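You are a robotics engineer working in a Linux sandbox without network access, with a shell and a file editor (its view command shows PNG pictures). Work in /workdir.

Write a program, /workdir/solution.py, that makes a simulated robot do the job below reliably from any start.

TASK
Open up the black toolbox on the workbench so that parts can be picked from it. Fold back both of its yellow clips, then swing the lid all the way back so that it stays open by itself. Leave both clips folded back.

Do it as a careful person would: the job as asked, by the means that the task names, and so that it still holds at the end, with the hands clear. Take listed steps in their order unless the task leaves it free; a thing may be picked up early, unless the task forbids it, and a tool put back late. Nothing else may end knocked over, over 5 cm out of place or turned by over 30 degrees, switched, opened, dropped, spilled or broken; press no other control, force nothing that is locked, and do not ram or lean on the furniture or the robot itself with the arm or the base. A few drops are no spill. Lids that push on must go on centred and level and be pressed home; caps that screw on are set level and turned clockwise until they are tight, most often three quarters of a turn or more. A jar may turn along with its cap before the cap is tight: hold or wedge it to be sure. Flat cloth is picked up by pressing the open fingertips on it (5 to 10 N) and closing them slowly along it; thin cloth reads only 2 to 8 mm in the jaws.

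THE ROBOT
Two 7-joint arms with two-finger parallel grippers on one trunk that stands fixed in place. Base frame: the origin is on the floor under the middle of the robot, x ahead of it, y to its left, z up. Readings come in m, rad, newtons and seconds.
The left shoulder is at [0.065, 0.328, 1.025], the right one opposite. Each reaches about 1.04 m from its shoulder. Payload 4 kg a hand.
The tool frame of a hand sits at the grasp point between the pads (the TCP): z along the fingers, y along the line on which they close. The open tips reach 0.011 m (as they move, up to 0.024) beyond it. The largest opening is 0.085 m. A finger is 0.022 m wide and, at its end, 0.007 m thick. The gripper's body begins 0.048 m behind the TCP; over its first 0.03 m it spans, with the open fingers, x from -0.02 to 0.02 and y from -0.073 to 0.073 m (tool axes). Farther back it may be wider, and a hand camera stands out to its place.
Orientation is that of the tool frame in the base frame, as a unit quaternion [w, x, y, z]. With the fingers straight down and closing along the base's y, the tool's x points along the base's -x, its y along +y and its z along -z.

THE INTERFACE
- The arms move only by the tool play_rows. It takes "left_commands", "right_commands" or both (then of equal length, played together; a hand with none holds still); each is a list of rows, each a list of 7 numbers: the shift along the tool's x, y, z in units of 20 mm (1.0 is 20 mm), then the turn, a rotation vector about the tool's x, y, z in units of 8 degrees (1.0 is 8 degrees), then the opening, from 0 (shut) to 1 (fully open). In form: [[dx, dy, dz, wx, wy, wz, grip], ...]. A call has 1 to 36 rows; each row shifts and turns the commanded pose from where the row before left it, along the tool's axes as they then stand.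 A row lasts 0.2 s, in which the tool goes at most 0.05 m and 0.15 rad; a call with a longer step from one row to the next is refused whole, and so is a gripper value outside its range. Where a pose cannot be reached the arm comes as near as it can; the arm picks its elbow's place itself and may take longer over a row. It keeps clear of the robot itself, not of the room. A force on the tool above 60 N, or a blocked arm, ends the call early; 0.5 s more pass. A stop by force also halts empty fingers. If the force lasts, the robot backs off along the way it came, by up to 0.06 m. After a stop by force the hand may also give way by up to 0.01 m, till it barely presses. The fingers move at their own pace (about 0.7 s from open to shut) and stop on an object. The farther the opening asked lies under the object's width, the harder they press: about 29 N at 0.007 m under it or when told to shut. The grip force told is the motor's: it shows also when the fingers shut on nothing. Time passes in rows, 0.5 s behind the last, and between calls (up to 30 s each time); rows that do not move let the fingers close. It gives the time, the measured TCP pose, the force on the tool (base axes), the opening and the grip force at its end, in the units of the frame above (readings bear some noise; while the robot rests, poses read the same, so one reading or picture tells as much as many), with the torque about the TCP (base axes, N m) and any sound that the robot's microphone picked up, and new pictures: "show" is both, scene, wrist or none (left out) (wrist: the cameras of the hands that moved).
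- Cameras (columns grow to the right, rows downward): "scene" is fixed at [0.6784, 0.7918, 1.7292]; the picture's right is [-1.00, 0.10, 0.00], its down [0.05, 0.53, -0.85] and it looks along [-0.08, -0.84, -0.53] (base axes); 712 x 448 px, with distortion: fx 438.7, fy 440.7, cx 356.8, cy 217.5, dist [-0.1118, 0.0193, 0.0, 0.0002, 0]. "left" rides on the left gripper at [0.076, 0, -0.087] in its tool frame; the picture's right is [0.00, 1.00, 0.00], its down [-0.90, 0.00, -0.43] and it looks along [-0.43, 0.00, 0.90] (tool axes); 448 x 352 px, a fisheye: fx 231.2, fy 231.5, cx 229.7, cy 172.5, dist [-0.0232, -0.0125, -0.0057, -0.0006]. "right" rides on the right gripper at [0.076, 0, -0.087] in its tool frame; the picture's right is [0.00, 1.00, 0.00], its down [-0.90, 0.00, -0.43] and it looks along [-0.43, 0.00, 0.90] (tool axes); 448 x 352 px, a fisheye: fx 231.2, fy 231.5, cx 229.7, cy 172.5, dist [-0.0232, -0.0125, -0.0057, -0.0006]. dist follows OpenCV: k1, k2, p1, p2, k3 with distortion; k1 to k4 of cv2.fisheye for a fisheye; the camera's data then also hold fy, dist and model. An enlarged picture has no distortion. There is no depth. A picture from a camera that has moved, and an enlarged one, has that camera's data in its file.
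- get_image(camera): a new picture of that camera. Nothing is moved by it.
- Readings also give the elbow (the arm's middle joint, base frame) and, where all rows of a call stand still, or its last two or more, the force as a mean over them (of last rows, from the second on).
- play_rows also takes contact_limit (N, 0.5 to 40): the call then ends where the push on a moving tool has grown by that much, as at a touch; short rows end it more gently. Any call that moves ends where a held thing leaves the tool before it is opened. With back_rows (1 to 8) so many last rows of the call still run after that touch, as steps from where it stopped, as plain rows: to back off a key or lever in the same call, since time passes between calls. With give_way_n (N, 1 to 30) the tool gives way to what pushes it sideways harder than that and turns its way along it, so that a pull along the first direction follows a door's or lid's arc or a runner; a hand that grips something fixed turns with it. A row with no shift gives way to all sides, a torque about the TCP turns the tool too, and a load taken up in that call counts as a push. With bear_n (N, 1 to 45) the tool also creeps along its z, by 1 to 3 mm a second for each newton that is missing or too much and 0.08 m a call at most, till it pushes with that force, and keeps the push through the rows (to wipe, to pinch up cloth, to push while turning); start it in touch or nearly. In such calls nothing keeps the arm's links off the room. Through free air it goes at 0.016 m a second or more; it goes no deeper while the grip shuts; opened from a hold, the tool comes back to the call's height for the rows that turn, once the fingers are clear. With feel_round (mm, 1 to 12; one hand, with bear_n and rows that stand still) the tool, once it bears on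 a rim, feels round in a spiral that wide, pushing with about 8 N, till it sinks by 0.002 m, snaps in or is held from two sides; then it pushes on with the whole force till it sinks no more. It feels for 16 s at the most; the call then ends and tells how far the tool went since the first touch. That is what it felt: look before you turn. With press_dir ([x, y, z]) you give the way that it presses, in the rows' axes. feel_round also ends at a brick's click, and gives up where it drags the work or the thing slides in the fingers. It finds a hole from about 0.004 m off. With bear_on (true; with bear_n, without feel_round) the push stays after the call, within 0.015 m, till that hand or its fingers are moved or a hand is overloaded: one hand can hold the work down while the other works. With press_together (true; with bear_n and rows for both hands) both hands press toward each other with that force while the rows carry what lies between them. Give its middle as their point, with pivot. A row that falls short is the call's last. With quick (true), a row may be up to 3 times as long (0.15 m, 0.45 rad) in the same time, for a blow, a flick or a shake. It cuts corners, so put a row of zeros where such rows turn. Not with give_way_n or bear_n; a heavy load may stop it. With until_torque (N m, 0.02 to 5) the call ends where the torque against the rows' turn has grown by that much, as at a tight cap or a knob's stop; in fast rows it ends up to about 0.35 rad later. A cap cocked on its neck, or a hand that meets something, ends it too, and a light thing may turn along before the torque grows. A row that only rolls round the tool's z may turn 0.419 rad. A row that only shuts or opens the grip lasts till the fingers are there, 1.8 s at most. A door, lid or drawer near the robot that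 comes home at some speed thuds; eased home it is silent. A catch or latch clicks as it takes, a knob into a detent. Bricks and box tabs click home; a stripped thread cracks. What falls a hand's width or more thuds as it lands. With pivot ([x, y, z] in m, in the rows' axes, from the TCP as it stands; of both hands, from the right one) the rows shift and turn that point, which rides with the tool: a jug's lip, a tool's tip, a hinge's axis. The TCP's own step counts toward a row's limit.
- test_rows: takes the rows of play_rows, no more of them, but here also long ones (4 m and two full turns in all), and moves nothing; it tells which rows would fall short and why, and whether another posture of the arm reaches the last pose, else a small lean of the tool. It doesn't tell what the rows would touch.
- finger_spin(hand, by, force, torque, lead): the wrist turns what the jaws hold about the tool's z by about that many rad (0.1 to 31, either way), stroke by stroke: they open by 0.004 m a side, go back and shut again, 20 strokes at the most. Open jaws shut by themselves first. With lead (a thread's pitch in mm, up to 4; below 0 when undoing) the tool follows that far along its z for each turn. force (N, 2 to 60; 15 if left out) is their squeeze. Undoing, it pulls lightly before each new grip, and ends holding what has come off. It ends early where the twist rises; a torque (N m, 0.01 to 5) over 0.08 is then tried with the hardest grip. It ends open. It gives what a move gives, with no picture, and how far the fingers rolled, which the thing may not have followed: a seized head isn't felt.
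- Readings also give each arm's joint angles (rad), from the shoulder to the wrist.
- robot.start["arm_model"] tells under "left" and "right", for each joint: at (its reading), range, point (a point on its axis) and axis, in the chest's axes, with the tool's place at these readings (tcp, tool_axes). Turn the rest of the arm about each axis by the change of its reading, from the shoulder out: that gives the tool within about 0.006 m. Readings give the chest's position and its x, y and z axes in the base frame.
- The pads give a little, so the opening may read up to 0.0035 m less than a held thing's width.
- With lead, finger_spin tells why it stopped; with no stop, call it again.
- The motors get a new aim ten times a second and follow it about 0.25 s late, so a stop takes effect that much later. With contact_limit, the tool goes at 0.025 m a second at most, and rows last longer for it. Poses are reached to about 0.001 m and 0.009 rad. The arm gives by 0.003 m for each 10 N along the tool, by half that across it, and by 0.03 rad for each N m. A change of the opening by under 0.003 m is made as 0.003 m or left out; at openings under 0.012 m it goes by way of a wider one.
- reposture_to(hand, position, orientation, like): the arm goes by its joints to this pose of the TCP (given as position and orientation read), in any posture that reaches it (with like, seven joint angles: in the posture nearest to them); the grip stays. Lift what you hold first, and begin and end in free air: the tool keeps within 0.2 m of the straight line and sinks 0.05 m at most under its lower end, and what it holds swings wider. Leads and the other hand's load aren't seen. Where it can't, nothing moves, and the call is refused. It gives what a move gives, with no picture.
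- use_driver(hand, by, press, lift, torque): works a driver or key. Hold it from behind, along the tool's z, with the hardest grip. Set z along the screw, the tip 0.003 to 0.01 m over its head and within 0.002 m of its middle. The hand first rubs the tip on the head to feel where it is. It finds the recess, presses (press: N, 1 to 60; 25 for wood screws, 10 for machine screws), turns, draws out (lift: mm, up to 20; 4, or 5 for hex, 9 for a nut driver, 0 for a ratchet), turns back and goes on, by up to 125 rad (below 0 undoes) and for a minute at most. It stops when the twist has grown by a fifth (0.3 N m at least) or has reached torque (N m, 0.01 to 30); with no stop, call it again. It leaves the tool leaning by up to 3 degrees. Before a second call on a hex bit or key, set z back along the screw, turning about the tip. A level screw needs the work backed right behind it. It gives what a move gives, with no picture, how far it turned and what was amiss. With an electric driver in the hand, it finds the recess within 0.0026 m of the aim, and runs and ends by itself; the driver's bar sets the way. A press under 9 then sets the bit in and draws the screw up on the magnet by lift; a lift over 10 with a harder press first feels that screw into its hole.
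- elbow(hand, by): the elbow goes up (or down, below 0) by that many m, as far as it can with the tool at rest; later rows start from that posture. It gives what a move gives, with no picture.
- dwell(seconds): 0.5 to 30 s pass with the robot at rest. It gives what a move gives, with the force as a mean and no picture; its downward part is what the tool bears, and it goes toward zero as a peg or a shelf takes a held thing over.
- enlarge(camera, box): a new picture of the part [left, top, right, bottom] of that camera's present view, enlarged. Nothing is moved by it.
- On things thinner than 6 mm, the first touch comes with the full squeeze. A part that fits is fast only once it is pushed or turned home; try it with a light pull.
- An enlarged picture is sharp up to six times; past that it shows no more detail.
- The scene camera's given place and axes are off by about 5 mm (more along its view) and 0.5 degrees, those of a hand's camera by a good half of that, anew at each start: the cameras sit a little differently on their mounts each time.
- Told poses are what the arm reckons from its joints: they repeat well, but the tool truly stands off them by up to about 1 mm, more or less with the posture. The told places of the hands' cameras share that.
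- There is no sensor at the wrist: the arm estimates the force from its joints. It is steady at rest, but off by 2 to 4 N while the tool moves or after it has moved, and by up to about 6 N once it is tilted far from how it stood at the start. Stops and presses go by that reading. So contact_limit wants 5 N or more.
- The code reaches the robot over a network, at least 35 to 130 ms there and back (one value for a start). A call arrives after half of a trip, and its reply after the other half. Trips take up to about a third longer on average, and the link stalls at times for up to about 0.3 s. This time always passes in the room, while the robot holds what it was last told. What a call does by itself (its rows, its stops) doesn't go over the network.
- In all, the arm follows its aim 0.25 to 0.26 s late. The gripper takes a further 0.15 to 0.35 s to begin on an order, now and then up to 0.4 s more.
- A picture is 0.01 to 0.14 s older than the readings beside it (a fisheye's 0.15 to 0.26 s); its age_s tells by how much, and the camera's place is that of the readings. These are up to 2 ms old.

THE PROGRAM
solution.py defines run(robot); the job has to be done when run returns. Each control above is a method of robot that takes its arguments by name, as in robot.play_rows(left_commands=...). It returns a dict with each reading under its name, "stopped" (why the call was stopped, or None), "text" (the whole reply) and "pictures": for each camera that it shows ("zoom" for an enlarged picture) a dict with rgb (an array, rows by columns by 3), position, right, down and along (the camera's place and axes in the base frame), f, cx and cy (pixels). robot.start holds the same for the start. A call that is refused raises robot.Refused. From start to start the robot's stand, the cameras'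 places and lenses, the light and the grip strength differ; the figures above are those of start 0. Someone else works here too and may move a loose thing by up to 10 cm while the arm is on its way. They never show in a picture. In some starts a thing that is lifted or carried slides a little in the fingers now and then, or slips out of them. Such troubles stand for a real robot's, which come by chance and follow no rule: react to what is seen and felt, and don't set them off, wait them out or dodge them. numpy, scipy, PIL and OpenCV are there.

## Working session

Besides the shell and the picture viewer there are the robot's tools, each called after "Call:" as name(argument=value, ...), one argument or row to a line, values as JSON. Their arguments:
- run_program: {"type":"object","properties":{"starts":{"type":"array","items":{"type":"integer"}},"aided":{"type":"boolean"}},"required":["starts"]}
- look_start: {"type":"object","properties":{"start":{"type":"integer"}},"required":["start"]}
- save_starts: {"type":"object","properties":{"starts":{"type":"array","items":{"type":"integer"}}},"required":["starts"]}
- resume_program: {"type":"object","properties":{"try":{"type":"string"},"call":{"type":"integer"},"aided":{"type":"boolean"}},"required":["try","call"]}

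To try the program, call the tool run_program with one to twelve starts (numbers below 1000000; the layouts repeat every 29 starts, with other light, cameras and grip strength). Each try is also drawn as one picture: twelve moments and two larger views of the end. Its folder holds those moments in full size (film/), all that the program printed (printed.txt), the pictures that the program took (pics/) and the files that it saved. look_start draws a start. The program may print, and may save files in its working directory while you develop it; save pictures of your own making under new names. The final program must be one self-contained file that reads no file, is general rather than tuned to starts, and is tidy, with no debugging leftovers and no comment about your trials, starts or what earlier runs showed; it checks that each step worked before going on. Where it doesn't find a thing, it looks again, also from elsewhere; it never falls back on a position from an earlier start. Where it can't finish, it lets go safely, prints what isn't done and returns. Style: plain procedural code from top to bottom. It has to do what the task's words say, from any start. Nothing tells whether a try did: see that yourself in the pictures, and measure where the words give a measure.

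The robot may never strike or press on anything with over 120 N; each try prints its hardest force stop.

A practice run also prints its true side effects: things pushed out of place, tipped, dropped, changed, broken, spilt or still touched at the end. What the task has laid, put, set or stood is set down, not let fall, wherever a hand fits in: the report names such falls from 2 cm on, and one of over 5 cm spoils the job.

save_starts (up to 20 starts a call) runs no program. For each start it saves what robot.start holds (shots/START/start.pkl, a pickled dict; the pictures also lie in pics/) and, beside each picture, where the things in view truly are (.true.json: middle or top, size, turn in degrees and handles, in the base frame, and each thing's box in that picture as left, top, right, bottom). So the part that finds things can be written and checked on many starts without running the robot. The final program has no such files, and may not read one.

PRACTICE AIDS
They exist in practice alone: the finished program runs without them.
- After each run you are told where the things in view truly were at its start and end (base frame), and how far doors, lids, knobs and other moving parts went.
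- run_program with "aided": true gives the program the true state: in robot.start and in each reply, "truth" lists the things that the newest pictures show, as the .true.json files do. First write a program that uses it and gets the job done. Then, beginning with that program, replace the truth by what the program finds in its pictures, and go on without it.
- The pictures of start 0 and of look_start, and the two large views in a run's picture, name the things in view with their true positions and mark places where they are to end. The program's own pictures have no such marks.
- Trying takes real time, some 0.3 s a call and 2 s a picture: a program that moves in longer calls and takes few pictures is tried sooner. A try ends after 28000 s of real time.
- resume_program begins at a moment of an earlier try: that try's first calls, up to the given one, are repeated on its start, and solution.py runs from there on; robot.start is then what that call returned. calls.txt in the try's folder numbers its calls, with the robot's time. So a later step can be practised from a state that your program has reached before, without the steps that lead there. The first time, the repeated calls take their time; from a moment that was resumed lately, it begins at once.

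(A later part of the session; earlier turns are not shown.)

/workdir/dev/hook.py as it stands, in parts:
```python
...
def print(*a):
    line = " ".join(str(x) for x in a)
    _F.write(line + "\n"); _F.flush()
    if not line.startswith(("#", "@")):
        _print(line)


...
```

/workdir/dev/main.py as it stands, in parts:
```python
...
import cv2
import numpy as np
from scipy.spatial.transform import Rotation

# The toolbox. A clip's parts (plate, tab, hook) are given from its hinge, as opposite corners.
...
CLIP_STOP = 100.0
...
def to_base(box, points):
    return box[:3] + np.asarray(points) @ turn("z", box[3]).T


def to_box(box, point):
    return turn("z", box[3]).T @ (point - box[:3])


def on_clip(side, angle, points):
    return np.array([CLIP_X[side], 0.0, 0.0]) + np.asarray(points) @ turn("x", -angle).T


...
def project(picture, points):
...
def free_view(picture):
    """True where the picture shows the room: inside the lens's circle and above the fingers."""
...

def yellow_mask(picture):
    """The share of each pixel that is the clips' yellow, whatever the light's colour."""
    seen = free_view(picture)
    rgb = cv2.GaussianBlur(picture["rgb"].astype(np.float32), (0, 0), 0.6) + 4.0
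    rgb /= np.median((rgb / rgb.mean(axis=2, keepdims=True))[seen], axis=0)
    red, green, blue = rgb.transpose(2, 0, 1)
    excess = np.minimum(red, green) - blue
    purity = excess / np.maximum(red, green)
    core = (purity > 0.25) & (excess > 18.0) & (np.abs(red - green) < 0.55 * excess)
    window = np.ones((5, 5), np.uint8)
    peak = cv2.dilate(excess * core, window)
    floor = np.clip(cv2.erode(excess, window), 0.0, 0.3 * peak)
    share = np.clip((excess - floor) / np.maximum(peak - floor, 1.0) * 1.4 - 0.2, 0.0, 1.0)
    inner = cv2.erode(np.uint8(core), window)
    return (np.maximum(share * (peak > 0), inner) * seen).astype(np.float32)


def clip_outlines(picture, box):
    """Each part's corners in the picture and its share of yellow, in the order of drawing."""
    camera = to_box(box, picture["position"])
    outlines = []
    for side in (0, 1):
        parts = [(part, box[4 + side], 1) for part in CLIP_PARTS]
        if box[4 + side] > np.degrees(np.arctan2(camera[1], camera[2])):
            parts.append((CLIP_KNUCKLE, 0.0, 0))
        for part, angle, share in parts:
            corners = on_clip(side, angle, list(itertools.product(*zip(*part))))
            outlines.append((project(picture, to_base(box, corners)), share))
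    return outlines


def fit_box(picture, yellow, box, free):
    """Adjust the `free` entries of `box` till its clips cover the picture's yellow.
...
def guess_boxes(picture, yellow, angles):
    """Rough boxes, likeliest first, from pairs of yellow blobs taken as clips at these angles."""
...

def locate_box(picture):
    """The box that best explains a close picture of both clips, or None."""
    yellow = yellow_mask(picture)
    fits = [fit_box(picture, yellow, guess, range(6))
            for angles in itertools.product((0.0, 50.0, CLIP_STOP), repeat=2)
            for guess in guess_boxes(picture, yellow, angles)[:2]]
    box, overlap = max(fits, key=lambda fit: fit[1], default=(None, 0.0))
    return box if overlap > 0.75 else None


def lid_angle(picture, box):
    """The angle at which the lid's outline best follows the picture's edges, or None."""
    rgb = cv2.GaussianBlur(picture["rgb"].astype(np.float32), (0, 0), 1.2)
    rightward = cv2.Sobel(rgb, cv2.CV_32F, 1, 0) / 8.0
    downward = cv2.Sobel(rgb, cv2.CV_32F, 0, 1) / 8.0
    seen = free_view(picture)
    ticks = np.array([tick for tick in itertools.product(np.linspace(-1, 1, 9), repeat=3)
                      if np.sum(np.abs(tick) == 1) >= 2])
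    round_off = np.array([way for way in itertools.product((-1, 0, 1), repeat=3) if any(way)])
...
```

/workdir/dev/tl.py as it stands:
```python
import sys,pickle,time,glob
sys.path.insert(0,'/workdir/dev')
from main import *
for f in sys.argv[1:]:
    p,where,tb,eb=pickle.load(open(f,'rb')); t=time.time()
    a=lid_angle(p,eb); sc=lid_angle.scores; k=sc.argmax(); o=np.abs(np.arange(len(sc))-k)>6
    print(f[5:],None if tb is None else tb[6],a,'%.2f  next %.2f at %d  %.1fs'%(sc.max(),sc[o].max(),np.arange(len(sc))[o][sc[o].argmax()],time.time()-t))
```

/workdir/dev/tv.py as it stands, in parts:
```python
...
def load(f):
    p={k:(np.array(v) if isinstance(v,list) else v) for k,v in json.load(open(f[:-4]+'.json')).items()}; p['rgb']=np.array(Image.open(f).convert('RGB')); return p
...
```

Call:
run_program(
  starts=[1,2,3,4,6,7,8,9],
  aided=true,
)

```text
start 1: the program ran to its end; ended at 370 s after 248 calls; force stops 0; side effects: none; picture: runs/011_start1/film.png
truly, at the start (base frame, m): near toolbox left clip middle [0.697, 0.165, 0.995], turned to 0.0 degrees (shut 0.0, open 100.0); near toolbox right clip middle [0.471, -0.061, 0.995], turned to 0.0 degrees (shut 0.0, open 100.0); near toolbox lid middle [0.692, -0.056, 1.031], turned to -0.0 degrees (shut 0.0, open 105.0)
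truly, at the end (base frame, m): near toolbox left clip middle [0.673, 0.191, 0.931], turned to 100.0 degrees (shut 0.0, open 100.0); near toolbox right clip middle [0.45, -0.038, 0.931], turned to 100.0 degrees (shut 0.0, open 100.0); near toolbox lid middle [0.842, -0.196, 1.129], turned to 105.0 degrees (shut 0.0, open 105.0)
truly, parts that move: near toolbox left clip turns from 0 (shut) to 100 (open) degrees: 0 at the start, 0 to 100 on the way, 100 at the end; near toolbox right clip turns from 0 (shut) to 100 (open) degrees: 0 at the start, 0 to 100 on the way, 100 at the end; near toolbox lid turns from 0 (shut) to 105 (open) degrees: -0 at the start, -0 to 105 on the way, 105 at the end
clip 0 2:0/6 4:0/15 6:0/18 8:1/15 10:5/8 13:7/11 16:11/16 20:16/19 30:31/19 box moved [-0.001  0.003  0.     0.506]
clip 1 2:0/8 4:4/7 6:6/6 8:8/8 10:10/8 13:13/8 16:16/8 20:20/7 30:31/7 box moved [0. 0. 0. 0.]
lid -0.0
lid 105.0
Both clips are folded back and the lid stands open.

start 2: the program ran to its end; ended at 419 s after 270 calls; force stops 0; side effects: none; picture: runs/011_start2/film.png
truly, at the start (base frame, m): near toolbox left clip middle [0.733, 0.201, 0.995], turned to 0.0 degrees (shut 0.0, open 100.0); near toolbox right clip middle [0.506, -0.026, 0.995], turned to 0.0 degrees (shut 0.0, open 100.0); near toolbox lid middle [0.728, -0.021, 1.031], turned to -0.0 degrees (shut 0.0, open 105.0)
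truly, at the end (base frame, m): near toolbox left clip middle [0.711, 0.224, 0.931], turned to 100.0 degrees (shut 0.0, open 100.0); near toolbox right clip middle [0.485, -0.004, 0.931], turned to 100.0 degrees (shut 0.0, open 100.0); near toolbox lid middle [0.876, -0.165, 1.129], turned to 105.0 degrees (shut 0.0, open 105.0)
truly, parts that move: near toolbox left clip turns from 0 (shut) to 100 (open) degrees: 0 at the start, 0 to 100 on the way, 100 at the end; near toolbox right clip turns from 0 (shut) to 100 (open) degrees: 0 at the start, 0 to 100 on the way, 100 at the end; near toolbox lid turns from 0 (shut) to 105 (open) degrees: -0 at the start, -0 to 105 on the way, 105 at the end
clip 0 2:0/4 4:3/6 6:6/3 8:7/6 10:10/5 13:12/5 16:16/5 20:20/5 30:30/6 box moved [ 0.     0.     0.    -0.126]
clip 1 2:0/5 4:3/5 6:4/6 8:6/7 10:8/4 13:11/5 16:15/5 20:19/6 30:30/7 box moved [ 0.     0.     0.    -0.126]
lid -0.0
lid 81.1
lid 105.0
Both clips are folded back and the lid stands open.

start 3: the program ran to its end; ended at 397 s after 270 calls; force stops 0; side effects: none; picture: runs/011_start3/film.png
truly, at the start (base frame, m): near toolbox left clip middle [0.768, 0.165, 0.995], turned to 0.0 degrees (shut 0.0, open 100.0); near toolbox right clip middle [0.542, -0.061, 0.995], turned to 0.0 degrees (shut 0.0, open 100.0); near toolbox lid middle [0.763, -0.056, 1.031], turned to -0.0 degrees (shut 0.0, open 105.0)
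truly, at the end (base frame, m): near toolbox left clip middle [0.744, 0.19, 0.931], turned to 100.0 degrees (shut 0.0, open 100.0); near toolbox right clip middle [0.52, -0.038, 0.931], turned to 100.0 degrees (shut 0.0, open 100.0); near toolbox lid middle [0.911, -0.198, 1.129], turned to 105.0 degrees (shut 0.0, open 105.0)
truly, parts that move: near toolbox left clip turns from 0 (shut) to 100 (open) degrees: 0 at the start, 0 to 100 on the way, 100 at the end; near toolbox right clip turns from 0 (shut) to 100 (open) degrees: 0 at the start, 0 to 100 on the way, 100 at the end; near toolbox lid turns from 0 (shut) to 105 (open) degrees: -0 at the start, -0 to 105 on the way, 105 at the end
clip 0 2:0/10 4:0/16 6:5/6 8:6/8 10:7/9 13:9/12 16:14/13 20:19/15 30:31/17 box moved [-0.001  0.001  0.     0.254]
clip 1 2:0/9 4:0/18 6:6/7 8:7/6 10:7/9 13:10/12 16:14/13 20:19/14 30:30/14 box moved [-0.     0.002  0.    -0.254]
lid -0.0
lid 80.5
lid 105.0
Both clips are folded back and the lid stands open.

start 4: the program ran to its end; ended at 407 s after 270 calls; force stops 0; side effects: none; picture: runs/011_start4/film.png
truly, at the start (base frame, m): near toolbox left clip middle [0.839, 0.165, 0.995], turned to 0.0 degrees (shut 0.0, open 100.0); near toolbox right clip middle [0.612, -0.061, 0.995], turned to 0.0 degrees (shut 0.0, open 100.0); near toolbox lid middle [0.834, -0.056, 1.031], turned to -0.0 degrees (shut 0.0, open 105.0)
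truly, at the end (base frame, m): near toolbox left clip middle [0.815, 0.187, 0.931], turned to 100.0 degrees (shut 0.0, open 100.0); near toolbox right clip middle [0.591, -0.041, 0.931], turned to 100.0 degrees (shut 0.0, open 100.0); near toolbox lid middle [0.981, -0.201, 1.129], turned to 105.0 degrees (shut 0.0, open 105.0)
truly, parts that move: near toolbox left clip turns from 0 (shut) to 100 (open) degrees: 0 at the start, 0 to 100 on the way, 100 at the end; near toolbox right clip turns from 0 (shut) to 100 (open) degrees: 0 at the start, 0 to 100 on the way, 100 at the end; near toolbox lid turns from 0 (shut) to 105 (open) degrees: -0 at the start, -0 to 105 on the way, 105 at the end
clip 0 2:0/8 4:3/10 6:5/10 8:7/11 10:9/10 13:12/9 16:16/11 20:19/11 30:30/13 box moved [0. 0. 0. 0.]
clip 1 2:0/5 4:0/14 6:0/22 8:9/11 10:8/15 13:9/17 16:12/19 20:17/24 30:32/21 box moved [-0.001 -0.001  0.     0.   ]
lid -0.0
lid 82.5
lid 105.0
Both clips are folded back and the lid stands open.

start 6: the program ran to its end; ended at 414 s after 270 calls; force stops 0; side effects: none; picture: runs/011_start6/film.png
truly, at the start (base frame, m): near toolbox left clip middle [0.733, 0.201, 0.995], turned to 0.0 degrees (shut 0.0, open 100.0); near toolbox right clip middle [0.506, -0.026, 0.995], turned to 0.0 degrees (shut 0.0, open 100.0); near toolbox lid middle [0.728, -0.021, 1.031], turned to -0.0 degrees (shut 0.0, open 105.0)
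truly, at the end (base frame, m): near toolbox left clip middle [0.71, 0.228, 0.931], turned to 100.0 degrees (shut 0.0, open 100.0); near toolbox right clip middle [0.486, -0.001, 0.931], turned to 100.0 degrees (shut 0.0, open 100.0); near toolbox lid middle [0.877, -0.16, 1.129], turned to 105.0 degrees (shut 0.0, open 105.0)
truly, parts that move: near toolbox left clip turns from 0 (shut) to 100 (open) degrees: 0 at the start, 0 to 100 on the way, 100 at the end; near toolbox right clip turns from 0 (shut) to 100 (open) degrees: 0 at the start, 0 to 100 on the way, 100 at the end; near toolbox lid turns from 0 (shut) to 105 (open) degrees: -0 at the start, -0 to 105 on the way, 105 at the end
clip 0 2:0/9 4:0/13 6:0/14 8:0/14 10:0/19 13:13/10 16:11/17 20:13/21 30:33/13 box moved [0.002 0.005 0.    0.254]
clip 1 2:0/7 4:4/7 6:5/8 8:8/6 10:10/4 13:12/8 16:16/6 20:20/8 30:31/6 box moved [0. 0. 0. 0.]
lid -0.0
lid 78.7
lid 105.0
Both clips are folded back and the lid stands open.

start 7: the program ran to its end; ended at 413 s after 270 calls; force stops 0; side effects: none; picture: runs/011_start7/film.png
truly, at the start (base frame, m): near toolbox left clip middle [0.768, 0.165, 0.995], turned to 0.0 degrees (shut 0.0, open 100.0); near toolbox right clip middle [0.542, -0.061, 0.995], turned to 0.0 degrees (shut 0.0, open 100.0); near toolbox lid middle [0.763, -0.056, 1.031], turned to -0.0 degrees (shut 0.0, open 105.0)
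truly, at the end (base frame, m): near toolbox left clip middle [0.744, 0.19, 0.931], turned to 100.0 degrees (shut 0.0, open 100.0); near toolbox right clip middle [0.52, -0.039, 0.931], turned to 100.0 degrees (shut 0.0, open 100.0); near toolbox lid middle [0.911, -0.198, 1.129], turned to 105.0 degrees (shut 0.0, open 105.0)
truly, parts that move: near toolbox left clip turns from 0 (shut) to 100 (open) degrees: 0 at the start, 0 to 100 on the way, 100 at the end; near toolbox right clip turns from 0 (shut) to 100 (open) degrees: 0 at the start, 0 to 100 on the way, 100 at the end; near toolbox lid turns from 0 (shut) to 105 (open) degrees: -0 at the start, -0 to 105 on the way, 105 at the end
clip 0 2:0/9 4:0/13 6:5/5 8:7/3 10:8/5 13:11/7 16:14/6 20:19/9 30:30/8 box moved [-0.001  0.002  0.     0.379]
clip 1 2:1/7 4:4/4 6:6/6 8:8/7 10:10/7 13:13/8 16:17/7 20:20/9 30:31/11 box moved [0. 0. 0. 0.]
lid -0.0
lid 89.3
lid 105.0
Both clips are folded back and the lid stands open.

start 8: the program ran to its end; ended at 372 s after 248 calls; force stops 0; side effects: none; picture: runs/011_start8/film.png
truly, at the start (base frame, m): near toolbox left clip middle [0.839, 0.165, 0.995], turned to 0.0 degrees (shut 0.0, open 100.0); near toolbox right clip middle [0.612, -0.061, 0.995], turned to 0.0 degrees (shut 0.0, open 100.0); near toolbox lid middle [0.834, -0.056, 1.031], turned to -0.0 degrees (shut 0.0, open 105.0)
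truly, at the end (base frame, m): near toolbox left clip middle [0.815, 0.19, 0.931], turned to 100.0 degrees (shut 0.0, open 100.0); near toolbox right clip middle [0.591, -0.038, 0.931], turned to 100.0 degrees (shut 0.0, open 100.0); near toolbox lid middle [0.983, -0.197, 1.129], turned to 105.0 degrees (shut 0.0, open 105.0)
truly, parts that move: near toolbox left clip turns from 0 (shut) to 100 (open) degrees: 0 at the start, 0 to 100 on the way, 100 at the end; near toolbox right clip turns from 0 (shut) to 100 (open) degrees: 0 at the start, 0 to 100 on the way, 100 at the end; near toolbox lid turns from 0 (shut) to 105 (open) degrees: -0 at the start, -0 to 105 on the way, 105 at the end
clip 0 2:0/7 4:0/15 6:0/18 8:5/7 10:6/7 13:7/8 16:10/11 20:16/13 30:28/17 box moved [-0.003  0.002  0.     0.887]
clip 1 2:0/5 4:4/8 6:6/9 8:7/6 10:9/8 13:12/10 16:16/10 20:19/12 30:30/10 box moved [0. 0. 0. 0.]
lid -0.0
lid 105.0
Both clips are folded back and the lid stands open.

start 9: the program ran to its end; ended at 400 s after 270 calls; force stops 0; side effects: none; picture: runs/011_start9/film.png
truly, at the start (base frame, m): near toolbox left clip middle [0.697, 0.165, 0.995], turned to 0.0 degrees (shut 0.0, open 100.0); near toolbox right clip middle [0.471, -0.061, 0.995], turned to 0.0 degrees (shut 0.0, open 100.0); near toolbox lid middle [0.692, -0.056, 1.031], turned to -0.0 degrees (shut 0.0, open 105.0)
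truly, at the end (base frame, m): near toolbox left clip middle [0.67, 0.195, 0.931], turned to 100.0 degrees (shut 0.0, open 100.0); near toolbox right clip middle [0.449, -0.037, 0.931], turned to 100.0 degrees (shut 0.0, open 100.0); near toolbox lid middle [0.843, -0.19, 1.129], turned to 105.0 degrees (shut 0.0, open 105.0)
truly, parts that move: near toolbox left clip turns from 0 (shut) to 100 (open) degrees: 0 at the start, 0 to 100 on the way, 100 at the end; near toolbox right clip turns from 0 (shut) to 100 (open) degrees: 0 at the start, 0 to 100 on the way, 100 at the end; near toolbox lid turns from 0 (shut) to 105 (open) degrees: -0 at the start, -0 to 105 on the way, 105 at the end
clip 0 2:0/6 4:0/15 6:0/16 8:0/14 10:0/19 13:0/22 16:19/11 20:15/10 30:23/11 box moved [-0.002  0.007  0.     1.394]
clip 1 2:0/5 4:4/6 6:6/5 8:8/5 10:9/5 13:13/5 16:15/4 20:20/3 30:31/4 box moved [0. 0. 0. 0.]
lid -0.0
lid 80.3
lid 105.0
Both clips are folded back and the lid stands open.
```

```bash
cd /workdir && cat > dev/data.py <<'E'
import sys,pickle,glob
sys.path.insert(0,'/workdir/dev')
from main import *
from PIL import Image
np.set_printoptions(suppress=True,precision=1,linewidth=200)
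def data(pattern='runs/011_*/img*left.pkl'):
    out=[]
    for f in sorted(glob.glob(pattern)):
        p,w,tb,eb=pickle.load(open(f,'rb'))
        if tb is None: continue
        c=to_box(tb,np.array(p['position']))
        v='close' if abs(c[0])>0.1 else 'front' if c[2]<0.3 else 'top' if c[2]>0.37 else 'mid'
        out.append((f,p,tb,v))
    return out
E
python3 - <<'E'
import sys; sys.path.insert(0,'/workdir/dev')
from data import *
D=data(); rows=[]
for v in ('front','mid','top'):
  for side in (0,1):
    r=[]
    for s in (1,2,3,4,6,7,8,9):
        c=[d for d in D if f'start{s}/' in d[0] and d[3]==v and d[2][4]>95 and d[2][5]>95 and d[2][6]<5]
        f,p,tb,_=c[0]
        q=np.int32(project(p,to_base(tb,on_clip(side,100,np.array([[0,.01,.045]]))))[0])
        r.append(cv2.resize(p['rgb'][q[1]-40:q[1]+40,q[0]-36:q[0]+36],None,fx=2,fy=2))
    rows.append(np.hstack(r))
Image.fromarray(np.vstack(rows)).save('/tmp/o.png')
E
python3 dev/tl.py runs/011*/img*right.pkl
```

```text
011_start1/img_189_right.pkl -0.0 0.0 0.76  next 0.37 at 7  0.3s
011_start1/img_248_right.pkl 105.0 105.0 0.54  next 0.36 at 92  0.3s
011_start2/img_189_right.pkl -0.0 0.0 0.64  next 0.31 at 7  0.3s
011_start2/img_248_right.pkl 81.1 80.0 0.66  next 0.41 at 0  0.3s
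011_start2/img_270_right.pkl 105.0 103.0 0.59  next 0.44 at 95  0.3s
011_start3/img_189_right.pkl -0.0 0.0 0.65  next 0.43 at 7  0.3s
011_start3/img_248_right.pkl 80.5 81.0 0.69  next 0.43 at 0  0.3s
011_start3/img_270_right.pkl 105.0 105.0 0.60  next 0.38 at 98  0.3s
011_start4/img_189_right.pkl -0.0 0.0 0.60  next 0.35 at 8  0.3s
011_start4/img_248_right.pkl 82.5 82.0 0.71  next 0.40 at 0  0.3s
011_start4/img_270_right.pkl 105.0 104.0 0.62  next 0.45 at 94  0.3s
011_start6/img_189_right.pkl -0.0 2.0 0.45  next 0.26 at 9  0.3s
011_start6/img_248_right.pkl 78.7 78.0 0.51  next 0.26 at 4  0.3s
011_start6/img_270_right.pkl 105.0 105.0 0.53  next 0.38 at 92  0.3s
011_start7/img_189_right.pkl -0.0 0.0 0.70  next 0.32 at 7  0.3s
011_start7/img_248_right.pkl 89.3 88.0 0.64  next 0.46 at 0  0.3s
011_start7/img_270_right.pkl 105.0 103.0 0.59  next 0.42 at 5  0.3s
011_start8/img_189_right.pkl -0.0 1.0 0.75  next 0.32 at 8  0.3s
011_start8/img_248_right.pkl 105.0 104.0 0.55  next 0.37 at 4  0.3s
011_start9/img_189_right.pkl -0.0 0.0 0.51  next 0.37 at 7  0.3s
011_start9/img_248_right.pkl 80.3 80.0 0.61  next 0.30 at 0  0.3s
011_start9/img_270_right.pkl 105.0 105.0 0.50  next 0.35 at 97  0.3s
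```

View /tmp/o.png

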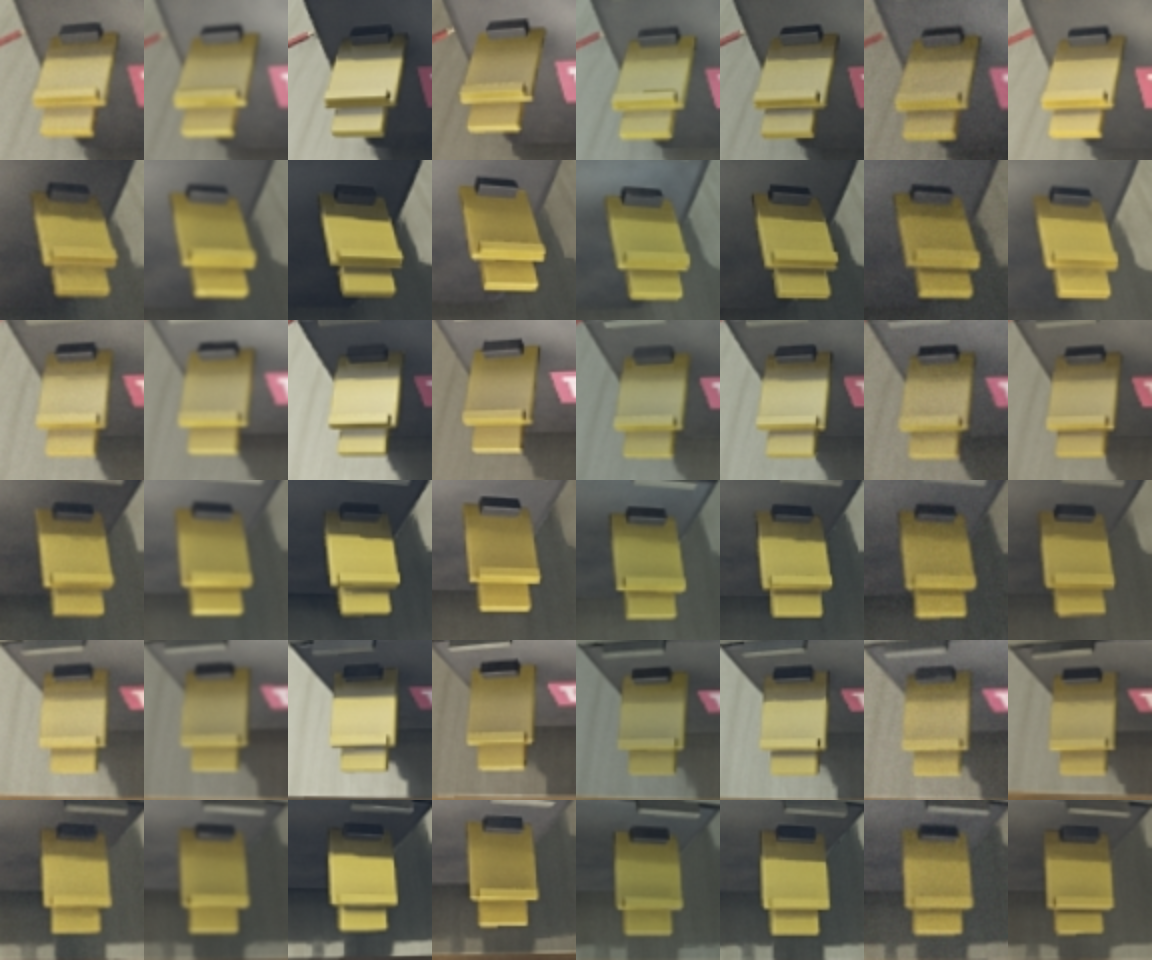

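```bash
cd /workdir && python3 - <<'E'
import sys; sys.path.insert(0,'/workdir/dev')
from data import *
np.set_printoptions(precision=2)
D=data()
for s in (1,2,3,4,6,7,8,9):
  for v in ('mid',):
    f,p,tb,_=[d for d in D if f'start{s}/' in d[0] and d[3]==v and d[2][4]>95 and d[2][5]>95 and d[2][6]<5][0]
    seen=free_view(p); rgb = cv2.GaussianBlur(p["rgb"].astype(np.float32), (0, 0), 0.8) + 4.0
    rgb/=np.median((rgb / rgb.mean(axis=2, keepdims=True))[seen], axis=0)
    R,G,B=rgb.transpose(2,0,1); ex=np.minimum(R,G)-B; pur=ex/np.maximum(R,G)
    m=np.zeros(seen.shape,np.uint8)
    for o,sh in clip_outlines(p,tb[:6])[:4]: cv2.fillConvexPoly(m,cv2.convexHull(np.int32(o)),sh)
    i=cv2.erode(m,np.ones((7,7)))>0; r=(cv2.dilate(m,np.ones((31,31)))>0)&(cv2.dilate(m,np.ones((9,9)))==0)
    print(s,v,'in',np.percentile(pur[i],[2,10,30,50,90]),'ring',np.percentile(pur[r],[10,50,80,98]),'all',np.percentile(pur[seen],[50,75,85,90,95]),'R-G in',np.percentile(((R-G)/np.maximum(R,G))[i],[5,95]))
E
```

```text
1 mid in [0.17 0.18 0.21 0.23 0.3 ] ring [-0.06  0.    0.03  0.04] all [-0.01  0.04  0.05  0.06  0.17] R-G in [0.04 0.11]
2 mid in [0.18 0.2  0.22 0.25 0.34] ring [-0.05  0.    0.03  0.04] all [-0.01  0.04  0.05  0.05  0.18] R-G in [0.05 0.1 ]
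3 mid in [0.1  0.13 0.18 0.2  0.26] ring [-0.17 -0.06  0.05  0.06] all [-0.    0.05  0.06  0.07  0.11] R-G in [0.04 0.08]
4 mid in [0.17 0.18 0.21 0.24 0.34] ring [-0.08 -0.    0.05  0.06] all [-0.01  0.05  0.06  0.07  0.19] R-G in [0.06 0.1 ]
6 mid in [0.17 0.18 0.21 0.24 0.31] ring [-0.05  0.01  0.02  0.04] all [-0.01  0.03  0.04  0.05  0.19] R-G in [0.05 0.1 ]
7 mid in [0.14 0.17 0.19 0.21 0.28] ring [-0.08 -0.01  0.04  0.05] all [-0.01  0.04  0.05  0.06  0.15] R-G in [0.05 0.11]
8 mid in [0.19 0.2  0.22 0.25 0.31] ring [-0.1  -0.03  0.05  0.06] all [-0.01  0.05  0.06  0.07  0.16] R-G in [0.06 0.1 ]
9 mid in [0.19 0.2  0.21 0.23 0.31] ring [-0.06  0.01  0.03  0.05] all [-0.01  0.04  0.05  0.06  0.18] R-G in [0.05 0.11]
```

```bash
cd /workdir && python3 - <<'E'
s=open('/workdir/dev/main.py').read()
a=s.index('def yellow_mask('); b=s.index('def clip_outlines(')
s=s[:a]+'''def yellow_mask(picture):
    """The share of each pixel that is the clips' yellow, whatever the light's colour.

    Glare pales the yellow, so pale patches count too where they join onto a strong one.
    """
    seen = free_view(picture)
    rgb = cv2.GaussianBlur(picture["rgb"].astype(np.float32), (0, 0), 0.6) + 4.0
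    rgb /= np.median((rgb / rgb.mean(axis=2, keepdims=True))[seen], axis=0)
    red, green, blue = rgb.transpose(2, 0, 1)
    excess = np.minimum(red, green) - blue
    purity = excess / np.maximum(red, green)
    strong = (purity > 0.25) & (excess > 18.0) & (np.abs(red - green) < 0.55 * excess)
    pale = (purity > 0.115) & (excess > 8.0) & (np.abs(red - green) < 0.14 * red)
    body = ndimage.binary_propagation(strong, mask=strong | ndimage.binary_opening(pale))
    window = np.ones((5, 5), np.uint8)
    peak = cv2.dilate(excess * body, window)
    floor = np.clip(cv2.erode(excess, window), 0.0, 0.3 * peak)
    edge = np.clip((excess - floor) / np.maximum(peak - floor, 1.0) * 1.4 - 0.2, 0.0, 1.0) * (peak > 0)
    return np.float32(np.maximum(edge, cv2.erode(np.uint8(body), window)) * seen)


'''+s[b:]
s=s.replace('import numpy as np\n','import numpy as np\nfrom scipy import ndimage\n')
open('/workdir/dev/main.py','w').write(s)
E
cat > dev/tb.py <<'E'
import sys; sys.path.insert(0,'/workdir/dev')
from data import *
import time
from multiprocessing import Pool
cv2.setNumThreads(1)
def one(d):
    f,p,tb,v=d; t=time.time()
    y=yellow_mask(p)
    if v=='close':
        b,o=fit_box(p,y,tb[:6]+[.003,-.002,0,0,0,0],(0,1))
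    else:
        fits=[fit_box(p,y,g,range(6)) for a in itertools.product((0.0,50.0,CLIP_STOP),repeat=2) for g in guess_boxes(p,y,a)[:2]]
        b,o=max(fits,key=lambda f:f[1],default=(None,0.))
    e=np.full(6,np.nan) if b is None else np.r_[1000*to_box(tb,b[:3]),b[3:]-tb[3:6]]
    return f,v,tb[4:],e,o,time.time()-t
if __name__=='__main__':
    D=data(sys.argv[1] if len(sys.argv)>1 else 'runs/011_*/img*left.pkl')
    R=Pool().map(one,D); pickle.dump(R,open('/tmp/R.pkl','wb'))
    def state(a): return ''.join('c' if x<10 else 'F' if x>95 else 'm' for x in a[:2])+('o' if a[2]>10 else '-')
    for v in ('front','mid','top','close'):
        for st in sorted({state(r[2]) for r in R if r[1]==v}):
            c=[r for r in R if r[1]==v and state(r[2])==st]; E=np.array([r[3] for r in c])
            print(v,st,len(c),'mean',np.nanmean(E,0),'max',np.nanmax(np.abs(E),0),'ov>%.2f'%min(r[4] for r in c),'%.1fs'%max(r[5] for r in c))
E
nproc; python3 dev/tb.py; python3 dev/tv.py 2>&1 | sed -n '10,24p'
```

```text
2
front FF- 8 mean [ 1.  -1.8  0.2  0.  -1.4 -2.3] max [4.5 5.1 6.  0.4 3.9 3.3] ov>0.87 1.0s
front FFo 8 mean [ 0.8 -2.   0.5  0.1 -1.7 -1.8] max [4.2 5.1 6.5 0.6 6.  2.8] ov>0.89 1.0s
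front Fc- 8 mean [ 1.4 -1.  -0.8 -0.6 -0.8  1.8] max [5.3 4.1 5.6 0.8 2.9 2.6] ov>0.92 1.3s
front Fm- 8 mean [ 1.3 -1.1  0.4 -0.2 -0.8 -0.1] max [4.5 6.1 5.6 1.2 4.4 3.6] ov>0.86 1.1s
front cc- 8 mean [ 0.9  1.5 -2.4 -0.1  0.6  0.3] max [4.4 4.4 7.2 0.4 1.1 1. ] ov>0.94 1.0s
mid FF- 24 mean [ 0.9 -2.2 -0.4  0.2 -2.5 -2.4] max [ 5.2  6.2 11.3  1.8 21.3  4.9] ov>0.86 1.9s
mid FFo 14 mean [ 0.7 -2.7 -0.7  0.2 -3.1 -1.9] max [ 4.5  6.4  7.4  0.7 11.2  3.6] ov>0.87 1.1s
mid Fc- 8 mean [ 1.4 -0.7 -0.2 -0.5 -0.3  1.1] max [5.6 3.8 5.4 0.7 2.6 1.9] ov>0.89 2.2s
mid Fm- 8 mean [ 1.4  0.2  0.4 -0.7 -0.2 -2.7] max [5.5 2.1 4.6 1.2 1.2 6.7] ov>0.87 2.0s
mid cc- 16 mean [ 1.   0.7 -1.2  0.1  0.8  0.7] max [4.7 3.6 6.2 0.3 1.6 1.4] ov>0.92 1.2s
top FF- 8 mean [ 1.2 -0.9  0.7  0.5 -0.1 -0.9] max [4.6 6.  5.6 3.2 0.8 2.5] ov>0.86 1.5s
top FFo 8 mean [ 1.  -2.   0.9  0.1 -0.5 -1.3] max [4.7 5.5 6.  0.4 2.9 4.1] ov>0.89 1.1s
top Fc- 8 mean [ 0.9  0.  -1.1 -0.  -5.   0.5] max [ 7.1  4.6 17.1  2.9 40.1  1.3] ov>0.81 1.2s
top Fm- 8 mean [ 0.6  0.9 -3.5 -0.7 -7.3 -5.9] max [11.1  4.1 29.6  2.2 58.2 10.5] ov>0.81 1.6s
top cc- 8 mean [ 0.9  0.8 -0.8  0.1  0.7  0.3] max [4.6 3.6 6.1 0.2 1.5 1.1] ov>0.90 1.0s
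close Fc- 8 mean [0.9 2.1 0.  0.  0.  0. ] max [3.6 4.5 0.  0.  0.  0. ] ov>0.81 0.1s
close Fm- 8 mean [ 0.5 -0.3  0.   0.   0.   0. ] max [3.4 4.9 0.  0.  0.  0. ] ov>0.84 0.1s
close cc- 8 mean [0.4 2.5 0.  0.  0.  0. ] max [3.2 4.8 0.  0.  0.  0. ] ov>0.83 0.1s
0 2 [-0.001  0.009  0.008  0.487] | 1 1 [-0.002 -0.002  0.016  0.108] | 2 1 [ 0.006  0.007 -0.005 -0.195]
3 1 [-0.005 -0.015  0.016 -0.184] | 4 1 [-0.01   0.002  0.008 -0.202] | 5 1 [0.002 0.008 0.014 0.005]
6 1 [ 0.01  -0.003  0.     0.178] | 7 1 [ 0.003  0.006 -0.007 -0.235] | 8 1 [-0.007 -0.007  0.025  0.355]
9 1 [-0.002  0.007 -0.002 -0.11 ] | 10 1 [-0.003  0.003  0.019  0.352] | 11 1 [-0.009  0.008  0.019 -0.527]
12 1 [-0.004 -0.012  0.014  0.595] | 13 1 [-0.008 -0.001  0.005 -0.292] | 14 1 [-0.008  0.002  0.013  0.184]
15 1 [-0.008  0.005  0.02  -0.05 ] | 16 1 [-0.007 -0.005  0.001  0.177] | 17 1 [-0.008 -0.01   0.004  0.036]
18 1 [0.005 0.    0.015 0.449] | 19 1 [-0.    -0.003  0.013  0.136] | 20 1 [0.011 0.002 0.023 0.113]
21 1 [ 0.001 -0.009  0.002  0.57 ] | 22 1 [0.    0.004 0.043 0.36 ] | 23 1 [ 0.001 -0.003  0.013 -0.182]
24 1 [ 0.003 -0.007 -0.     0.009] | 25 1 [ 0.011 -0.006  0.008  0.347] | 26 1 [ 0.013 -0.005  0.016  0.157]
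27 1 [0.001 0.004 0.019 0.216] | 28 1 [ 0.003  0.005  0.025 -0.092] | 29 1 [-0.007  0.013  0.007 -0.382]
30 1 [ 0.018 -0.001  0.015 -0.326] | 31 1 [-0.01   0.004  0.012 -0.148] | 32 2 [ 0.007  0.007 -0.001  0.266]
33 1 [ 0.006  0.012  0.037 -0.723] | 34 1 [-0.014 -0.005  0.012  0.413] | 35 1 [ 0.001  0.003 -0.001  0.001]
36 1 [-0.014 -0.004  0.008 -0.088] | 37 1 [-0.007  0.009 -0.007  0.413] | 38 1 [-0.     0.015  0.02   0.173]
39 1 [-0.003  0.001  0.013  0.276] | 
[ 0.7331  0.0464  0.95   45.0244  0.1982  0.    ] 0.9057695865631104
```

```bash
cd /workdir && cat > dev/worst.py <<'E'
import sys; sys.path.insert(0,'/workdir/dev')
from data import *
R=pickle.load(open('/tmp/R.pkl','rb')); vs=sys.argv[1].split(',')
R=sorted([r for r in R if r[1] in vs],key=lambda r:-np.nan_to_num(np.abs(r[3][4:]).max(),nan=999))[:int(sys.argv[2])]
ims=[]
for f,v,a,e,o,t in R:
    print(f,v,a,e,'%.2f'%o)
    p,w,tb,_=pickle.load(open(f,'rb')); y=yellow_mask(p)
    ims.append(np.hstack([p['rgb'][40:215,60:400],np.uint8(np.dstack([y]*3)*255)[40:215,60:400]]))
Image.fromarray(cv2.resize(np.vstack(ims),None,fx=1.5,fy=1.5)).save('/tmp/o.png')
E
python3 dev/worst.py mid,top,front 4
```

```text
runs/011_start3/img_117_left.pkl top [100.   56.6  -0. ] [-11.1  -4.1 -29.6   2.2 -58.2  -2. ] 0.81
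runs/011_start3/img_073_left.pkl top [100.   0.  -0.] [ -7.1  -0.7 -17.1   2.9 -40.1   0. ] 0.81
runs/011_start3/img_201_left.pkl mid [100. 100.  -0.] [ -5.2  -5.3 -11.3   1.8 -21.3   0. ] 0.86
runs/011_start3/img_244_left.pkl mid [100.  100.   80.5] [ -2.5  -6.4  -7.4   0.7 -11.2  -3.5] 0.88
```

View /tmp/o.png

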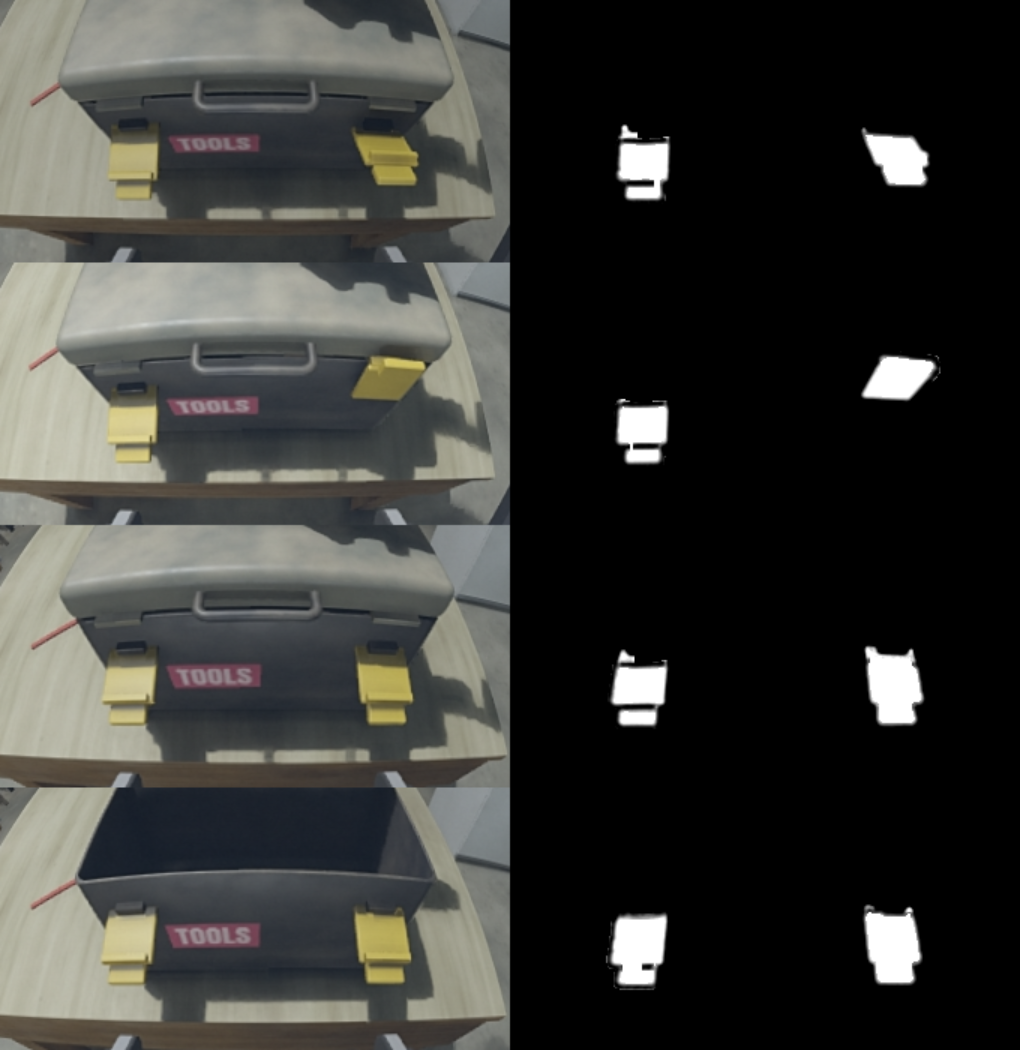

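```bash
cd /workdir && python3 - <<'E'
s=open('/workdir/dev/main.py').read()
a=s.index('def locate_box('); b=s.index('def lid_angle(')
s=s[:a]+'''def locate_box(picture, height=None):
    """The box that best explains a close picture of both clips, or None. A known height is kept."""
    yellow = yellow_mask(picture)
    best, best_overlap = None, 0.72
    for angles in itertools.product((0.0, 50.0, CLIP_STOP), repeat=2):
        for guess in guess_boxes(picture, yellow, angles)[:2]:
            if height is not None:
                guess[2] = height
            box, overlap = fit_box(picture, yellow, guess, range(6) if height is None else (0, 1, 3, 4, 5))
            if overlap > best_overlap:
                best, best_overlap = box, overlap
    locate_box.overlap = best_overlap
    return best


'''+s[b:]
open('/workdir/dev/main.py','w').write(s)
t=open('/workdir/dev/tb.py').read()
t=t.replace('''        fits=[fit_box(p,y,g,range(6)) for a in itertools.product((0.0,50.0,CLIP_STOP),repeat=2) for g in guess_boxes(p,y,a)[:2]]
        b,o=max(fits,key=lambda f:f[1],default=(None,0.))
''','''        b=locate_box(p,None if tb[4]<5 else Z[f.split('/')[1],v]); o=locate_box.overlap
''').replace('''    R=Pool()''','''    Z={}
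    for f,p,tb,v in D:
        if v!='close' and (f.split('/')[1],v) not in Z: Z[f.split('/')[1],v]=locate_box(p)[2]
    R=Pool()''')
open('/workdir/dev/tb.py','w').write(t)
E
python3 dev/tb.py; grep -h "# view" runs/011*/log.txt; for s in 1 4; do grep "find_box>travel" runs/011_start$s/log.txt | head -6 | cut -c1-150; done
```

```text
front FF- 8 mean [ 0.9 -4.1 -2.4  0.  -5.2 -5.5] max [4.1 6.9 7.2 0.3 8.4 8.7] ov>0.87 1.1s
front FFo 8 mean [ 0.6 -4.2 -2.4  0.1 -6.1 -4.7] max [ 3.8  6.9  7.2  0.7 11.1  6.4] ov>0.90 0.9s
front Fc- 8 mean [ 1.6 -2.3 -2.4 -0.5 -1.8  3.6] max [5.8 5.4 7.2 0.8 4.3 6.5] ov>0.92 1.7s
front Fm- 8 mean [ 1.4 -3.  -2.4 -0.  -2.6 -0.6] max [4.5 8.3 7.2 1.2 5.8 3.9] ov>0.85 1.0s
front cc- 8 mean [ 0.9  1.5 -2.4 -0.1  0.6  0.3] max [4.4 4.4 7.2 0.4 1.1 1. ] ov>0.94 1.1s
mid FF- 24 mean [ 0.8 -2.1 -1.3  0.2 -4.5 -3.6] max [ 5.8  6.1  6.1  3.3 25.6  4.9] ov>0.82 2.0s
mid FFo 14 mean [ 0.9 -2.8 -1.6  0.3 -4.  -3.3] max [4.5 6.  6.1 0.8 8.1 4.9] ov>0.87 1.2s
mid Fc- 8 mean [ 1.2 -1.2 -1.3 -0.5 -1.3  0.9] max [5.4 4.6 6.1 0.7 2.7 1.5] ov>0.89 1.8s
mid Fm- 8 mean [ 1.2 -0.8 -1.3 -0.6 -1.1 -2.8] max [5.2 2.5 6.1 1.1 2.7 6.6] ov>0.86 1.6s
mid cc- 16 mean [ 1.   0.7 -1.2  0.1  0.8  0.7] max [4.7 3.6 6.2 0.3 1.6 1.4] ov>0.92 1.5s
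top FF- 8 mean [ 0.5 -2.  -0.8  0.2 -4.8 -2.8] max [ 6.7  7.   6.1  1.4 27.6  4.5] ov>0.80 1.0s
top FFo 8 mean [ 1.  -2.8 -0.8  0.1 -1.7 -2.7] max [4.5 6.8 6.1 0.4 2.7 3.6] ov>0.89 1.0s
top Fc- 8 mean [ 2.   0.3 -0.8 -0.1 -0.3  0.3] max [5.3 6.4 6.1 2.4 1.3 1.1] ov>0.77 1.0s
top Fm- 8 mean [ 1.7  1.  -0.8 -1.  -0.9 -6.2] max [ 6.1  2.5  6.1  1.5  7.4 10.4] ov>0.78 1.4s
top cc- 8 mean [ 0.9  0.8 -0.8  0.1  0.7  0.3] max [4.6 3.6 6.1 0.2 1.5 1.1] ov>0.90 1.1s
close Fc- 8 mean [0.9 2.1 0.  0.  0.  0. ] max [3.6 4.5 0.  0.  0.  0. ] ov>0.81 0.1s
close Fm- 8 mean [ 0.5 -0.3  0.   0.   0.   0. ] max [3.4 4.9 0.  0.  0.  0. ] ov>0.84 0.1s
close cc- 8 mean [0.4 2.5 0.  0.  0.  0. ] max [3.2 4.8 0.  0.  0.  0. ] ov>0.83 0.1s
# 10 31s find_box>travel l 11 [0.394 0.241 1.1  ] F [ 1. -0.  1.] w 0.0852 q [-1.9  0.7 -2.1  2.4 -0.1  0.3  0.8] [ 0.  0. -0.] 
# 14 35s find_box>travel l 6 [0.45  0.186 1.219] F [ 0. -0.  2.] w 0.0852 q [-1.9  0.3 -2.2  1.7 -0.2  1.   0.6] [ 0.  0. -0.] 
# 18 38s find_box>travel l 3 [0.422 0.214 1.171] F [ 2. -0.  1.] w 0.0852 q [-2.   0.5 -2.3  2.  -0.1  0.7  0.7] [ 0.  0. -0.] 
# 30 57s find_box>travel l 1 [0.001 0.24  0.219] F [ 2. -1.  2.] w 0.0852 q [-2.   0.5 -2.3  2.  -0.1  0.7  0.7] [ 0.  0. -0.] 
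# 67 104s find_box>travel l 10 [-0.001  0.283  0.15 ] F [ 2. -0.  1.] w 0.0852 q [-2.   0.7 -2.1  2.4 -0.1  0.4  0.8] [100.   0.  -0.] 
# 71 108s find_box>travel l 6 [-0.     0.203  0.27 ] F [ 1. -1. -1.] w 0.0852 q [-1.9  0.3 -2.2  1.7 -0.2  1.   0.6] [100.   0.  -0.] 
# 10 30s find_box>travel l 10 [0.535 0.241 1.1  ] F [-2.  1.  3.] w 0.0851 q [-1.4  0.7 -1.6  2.1 -0.1  0.3  1. ] [ 0.  0. -0.] 
# 14 34s find_box>travel l 6 [0.591 0.185 1.22 ] F [1. 0. 1.] w 0.0851 q [-0.8  0.4 -1.2  1.3  0.   1.1  0.5] [ 0.  0. -0.] 
# 18 38s find_box>travel l 3 [0.563 0.214 1.17 ] F [2. 1. 2.] w 0.0851 q [-1.2  0.4 -1.5  1.7 -0.2  0.7  0.8] [ 0.  0. -0.] 
# 30 57s find_box>travel l 1 [-0.    0.24  0.22] F [2. 1. 1.] w 0.0851 q [-1.2  0.4 -1.5  1.7 -0.2  0.7  0.8] [ 0.  0. -0.] 
# 67 106s find_box>travel l 10 [-0.    0.28  0.15] F [ 1. -0.  2.] w 0.0851 q [-1.4  0.7 -1.6  2.1 -0.   0.3  0.9] [100.   0.  -0.] 
# 71 111s find_box>travel l 6 [0.    0.201 0.271] F [1. 1. 1.] w 0.0851 q [-0.8  0.4 -1.2  1.3  0.1  1.1  0.5] [100.   0.  -0.] 
```

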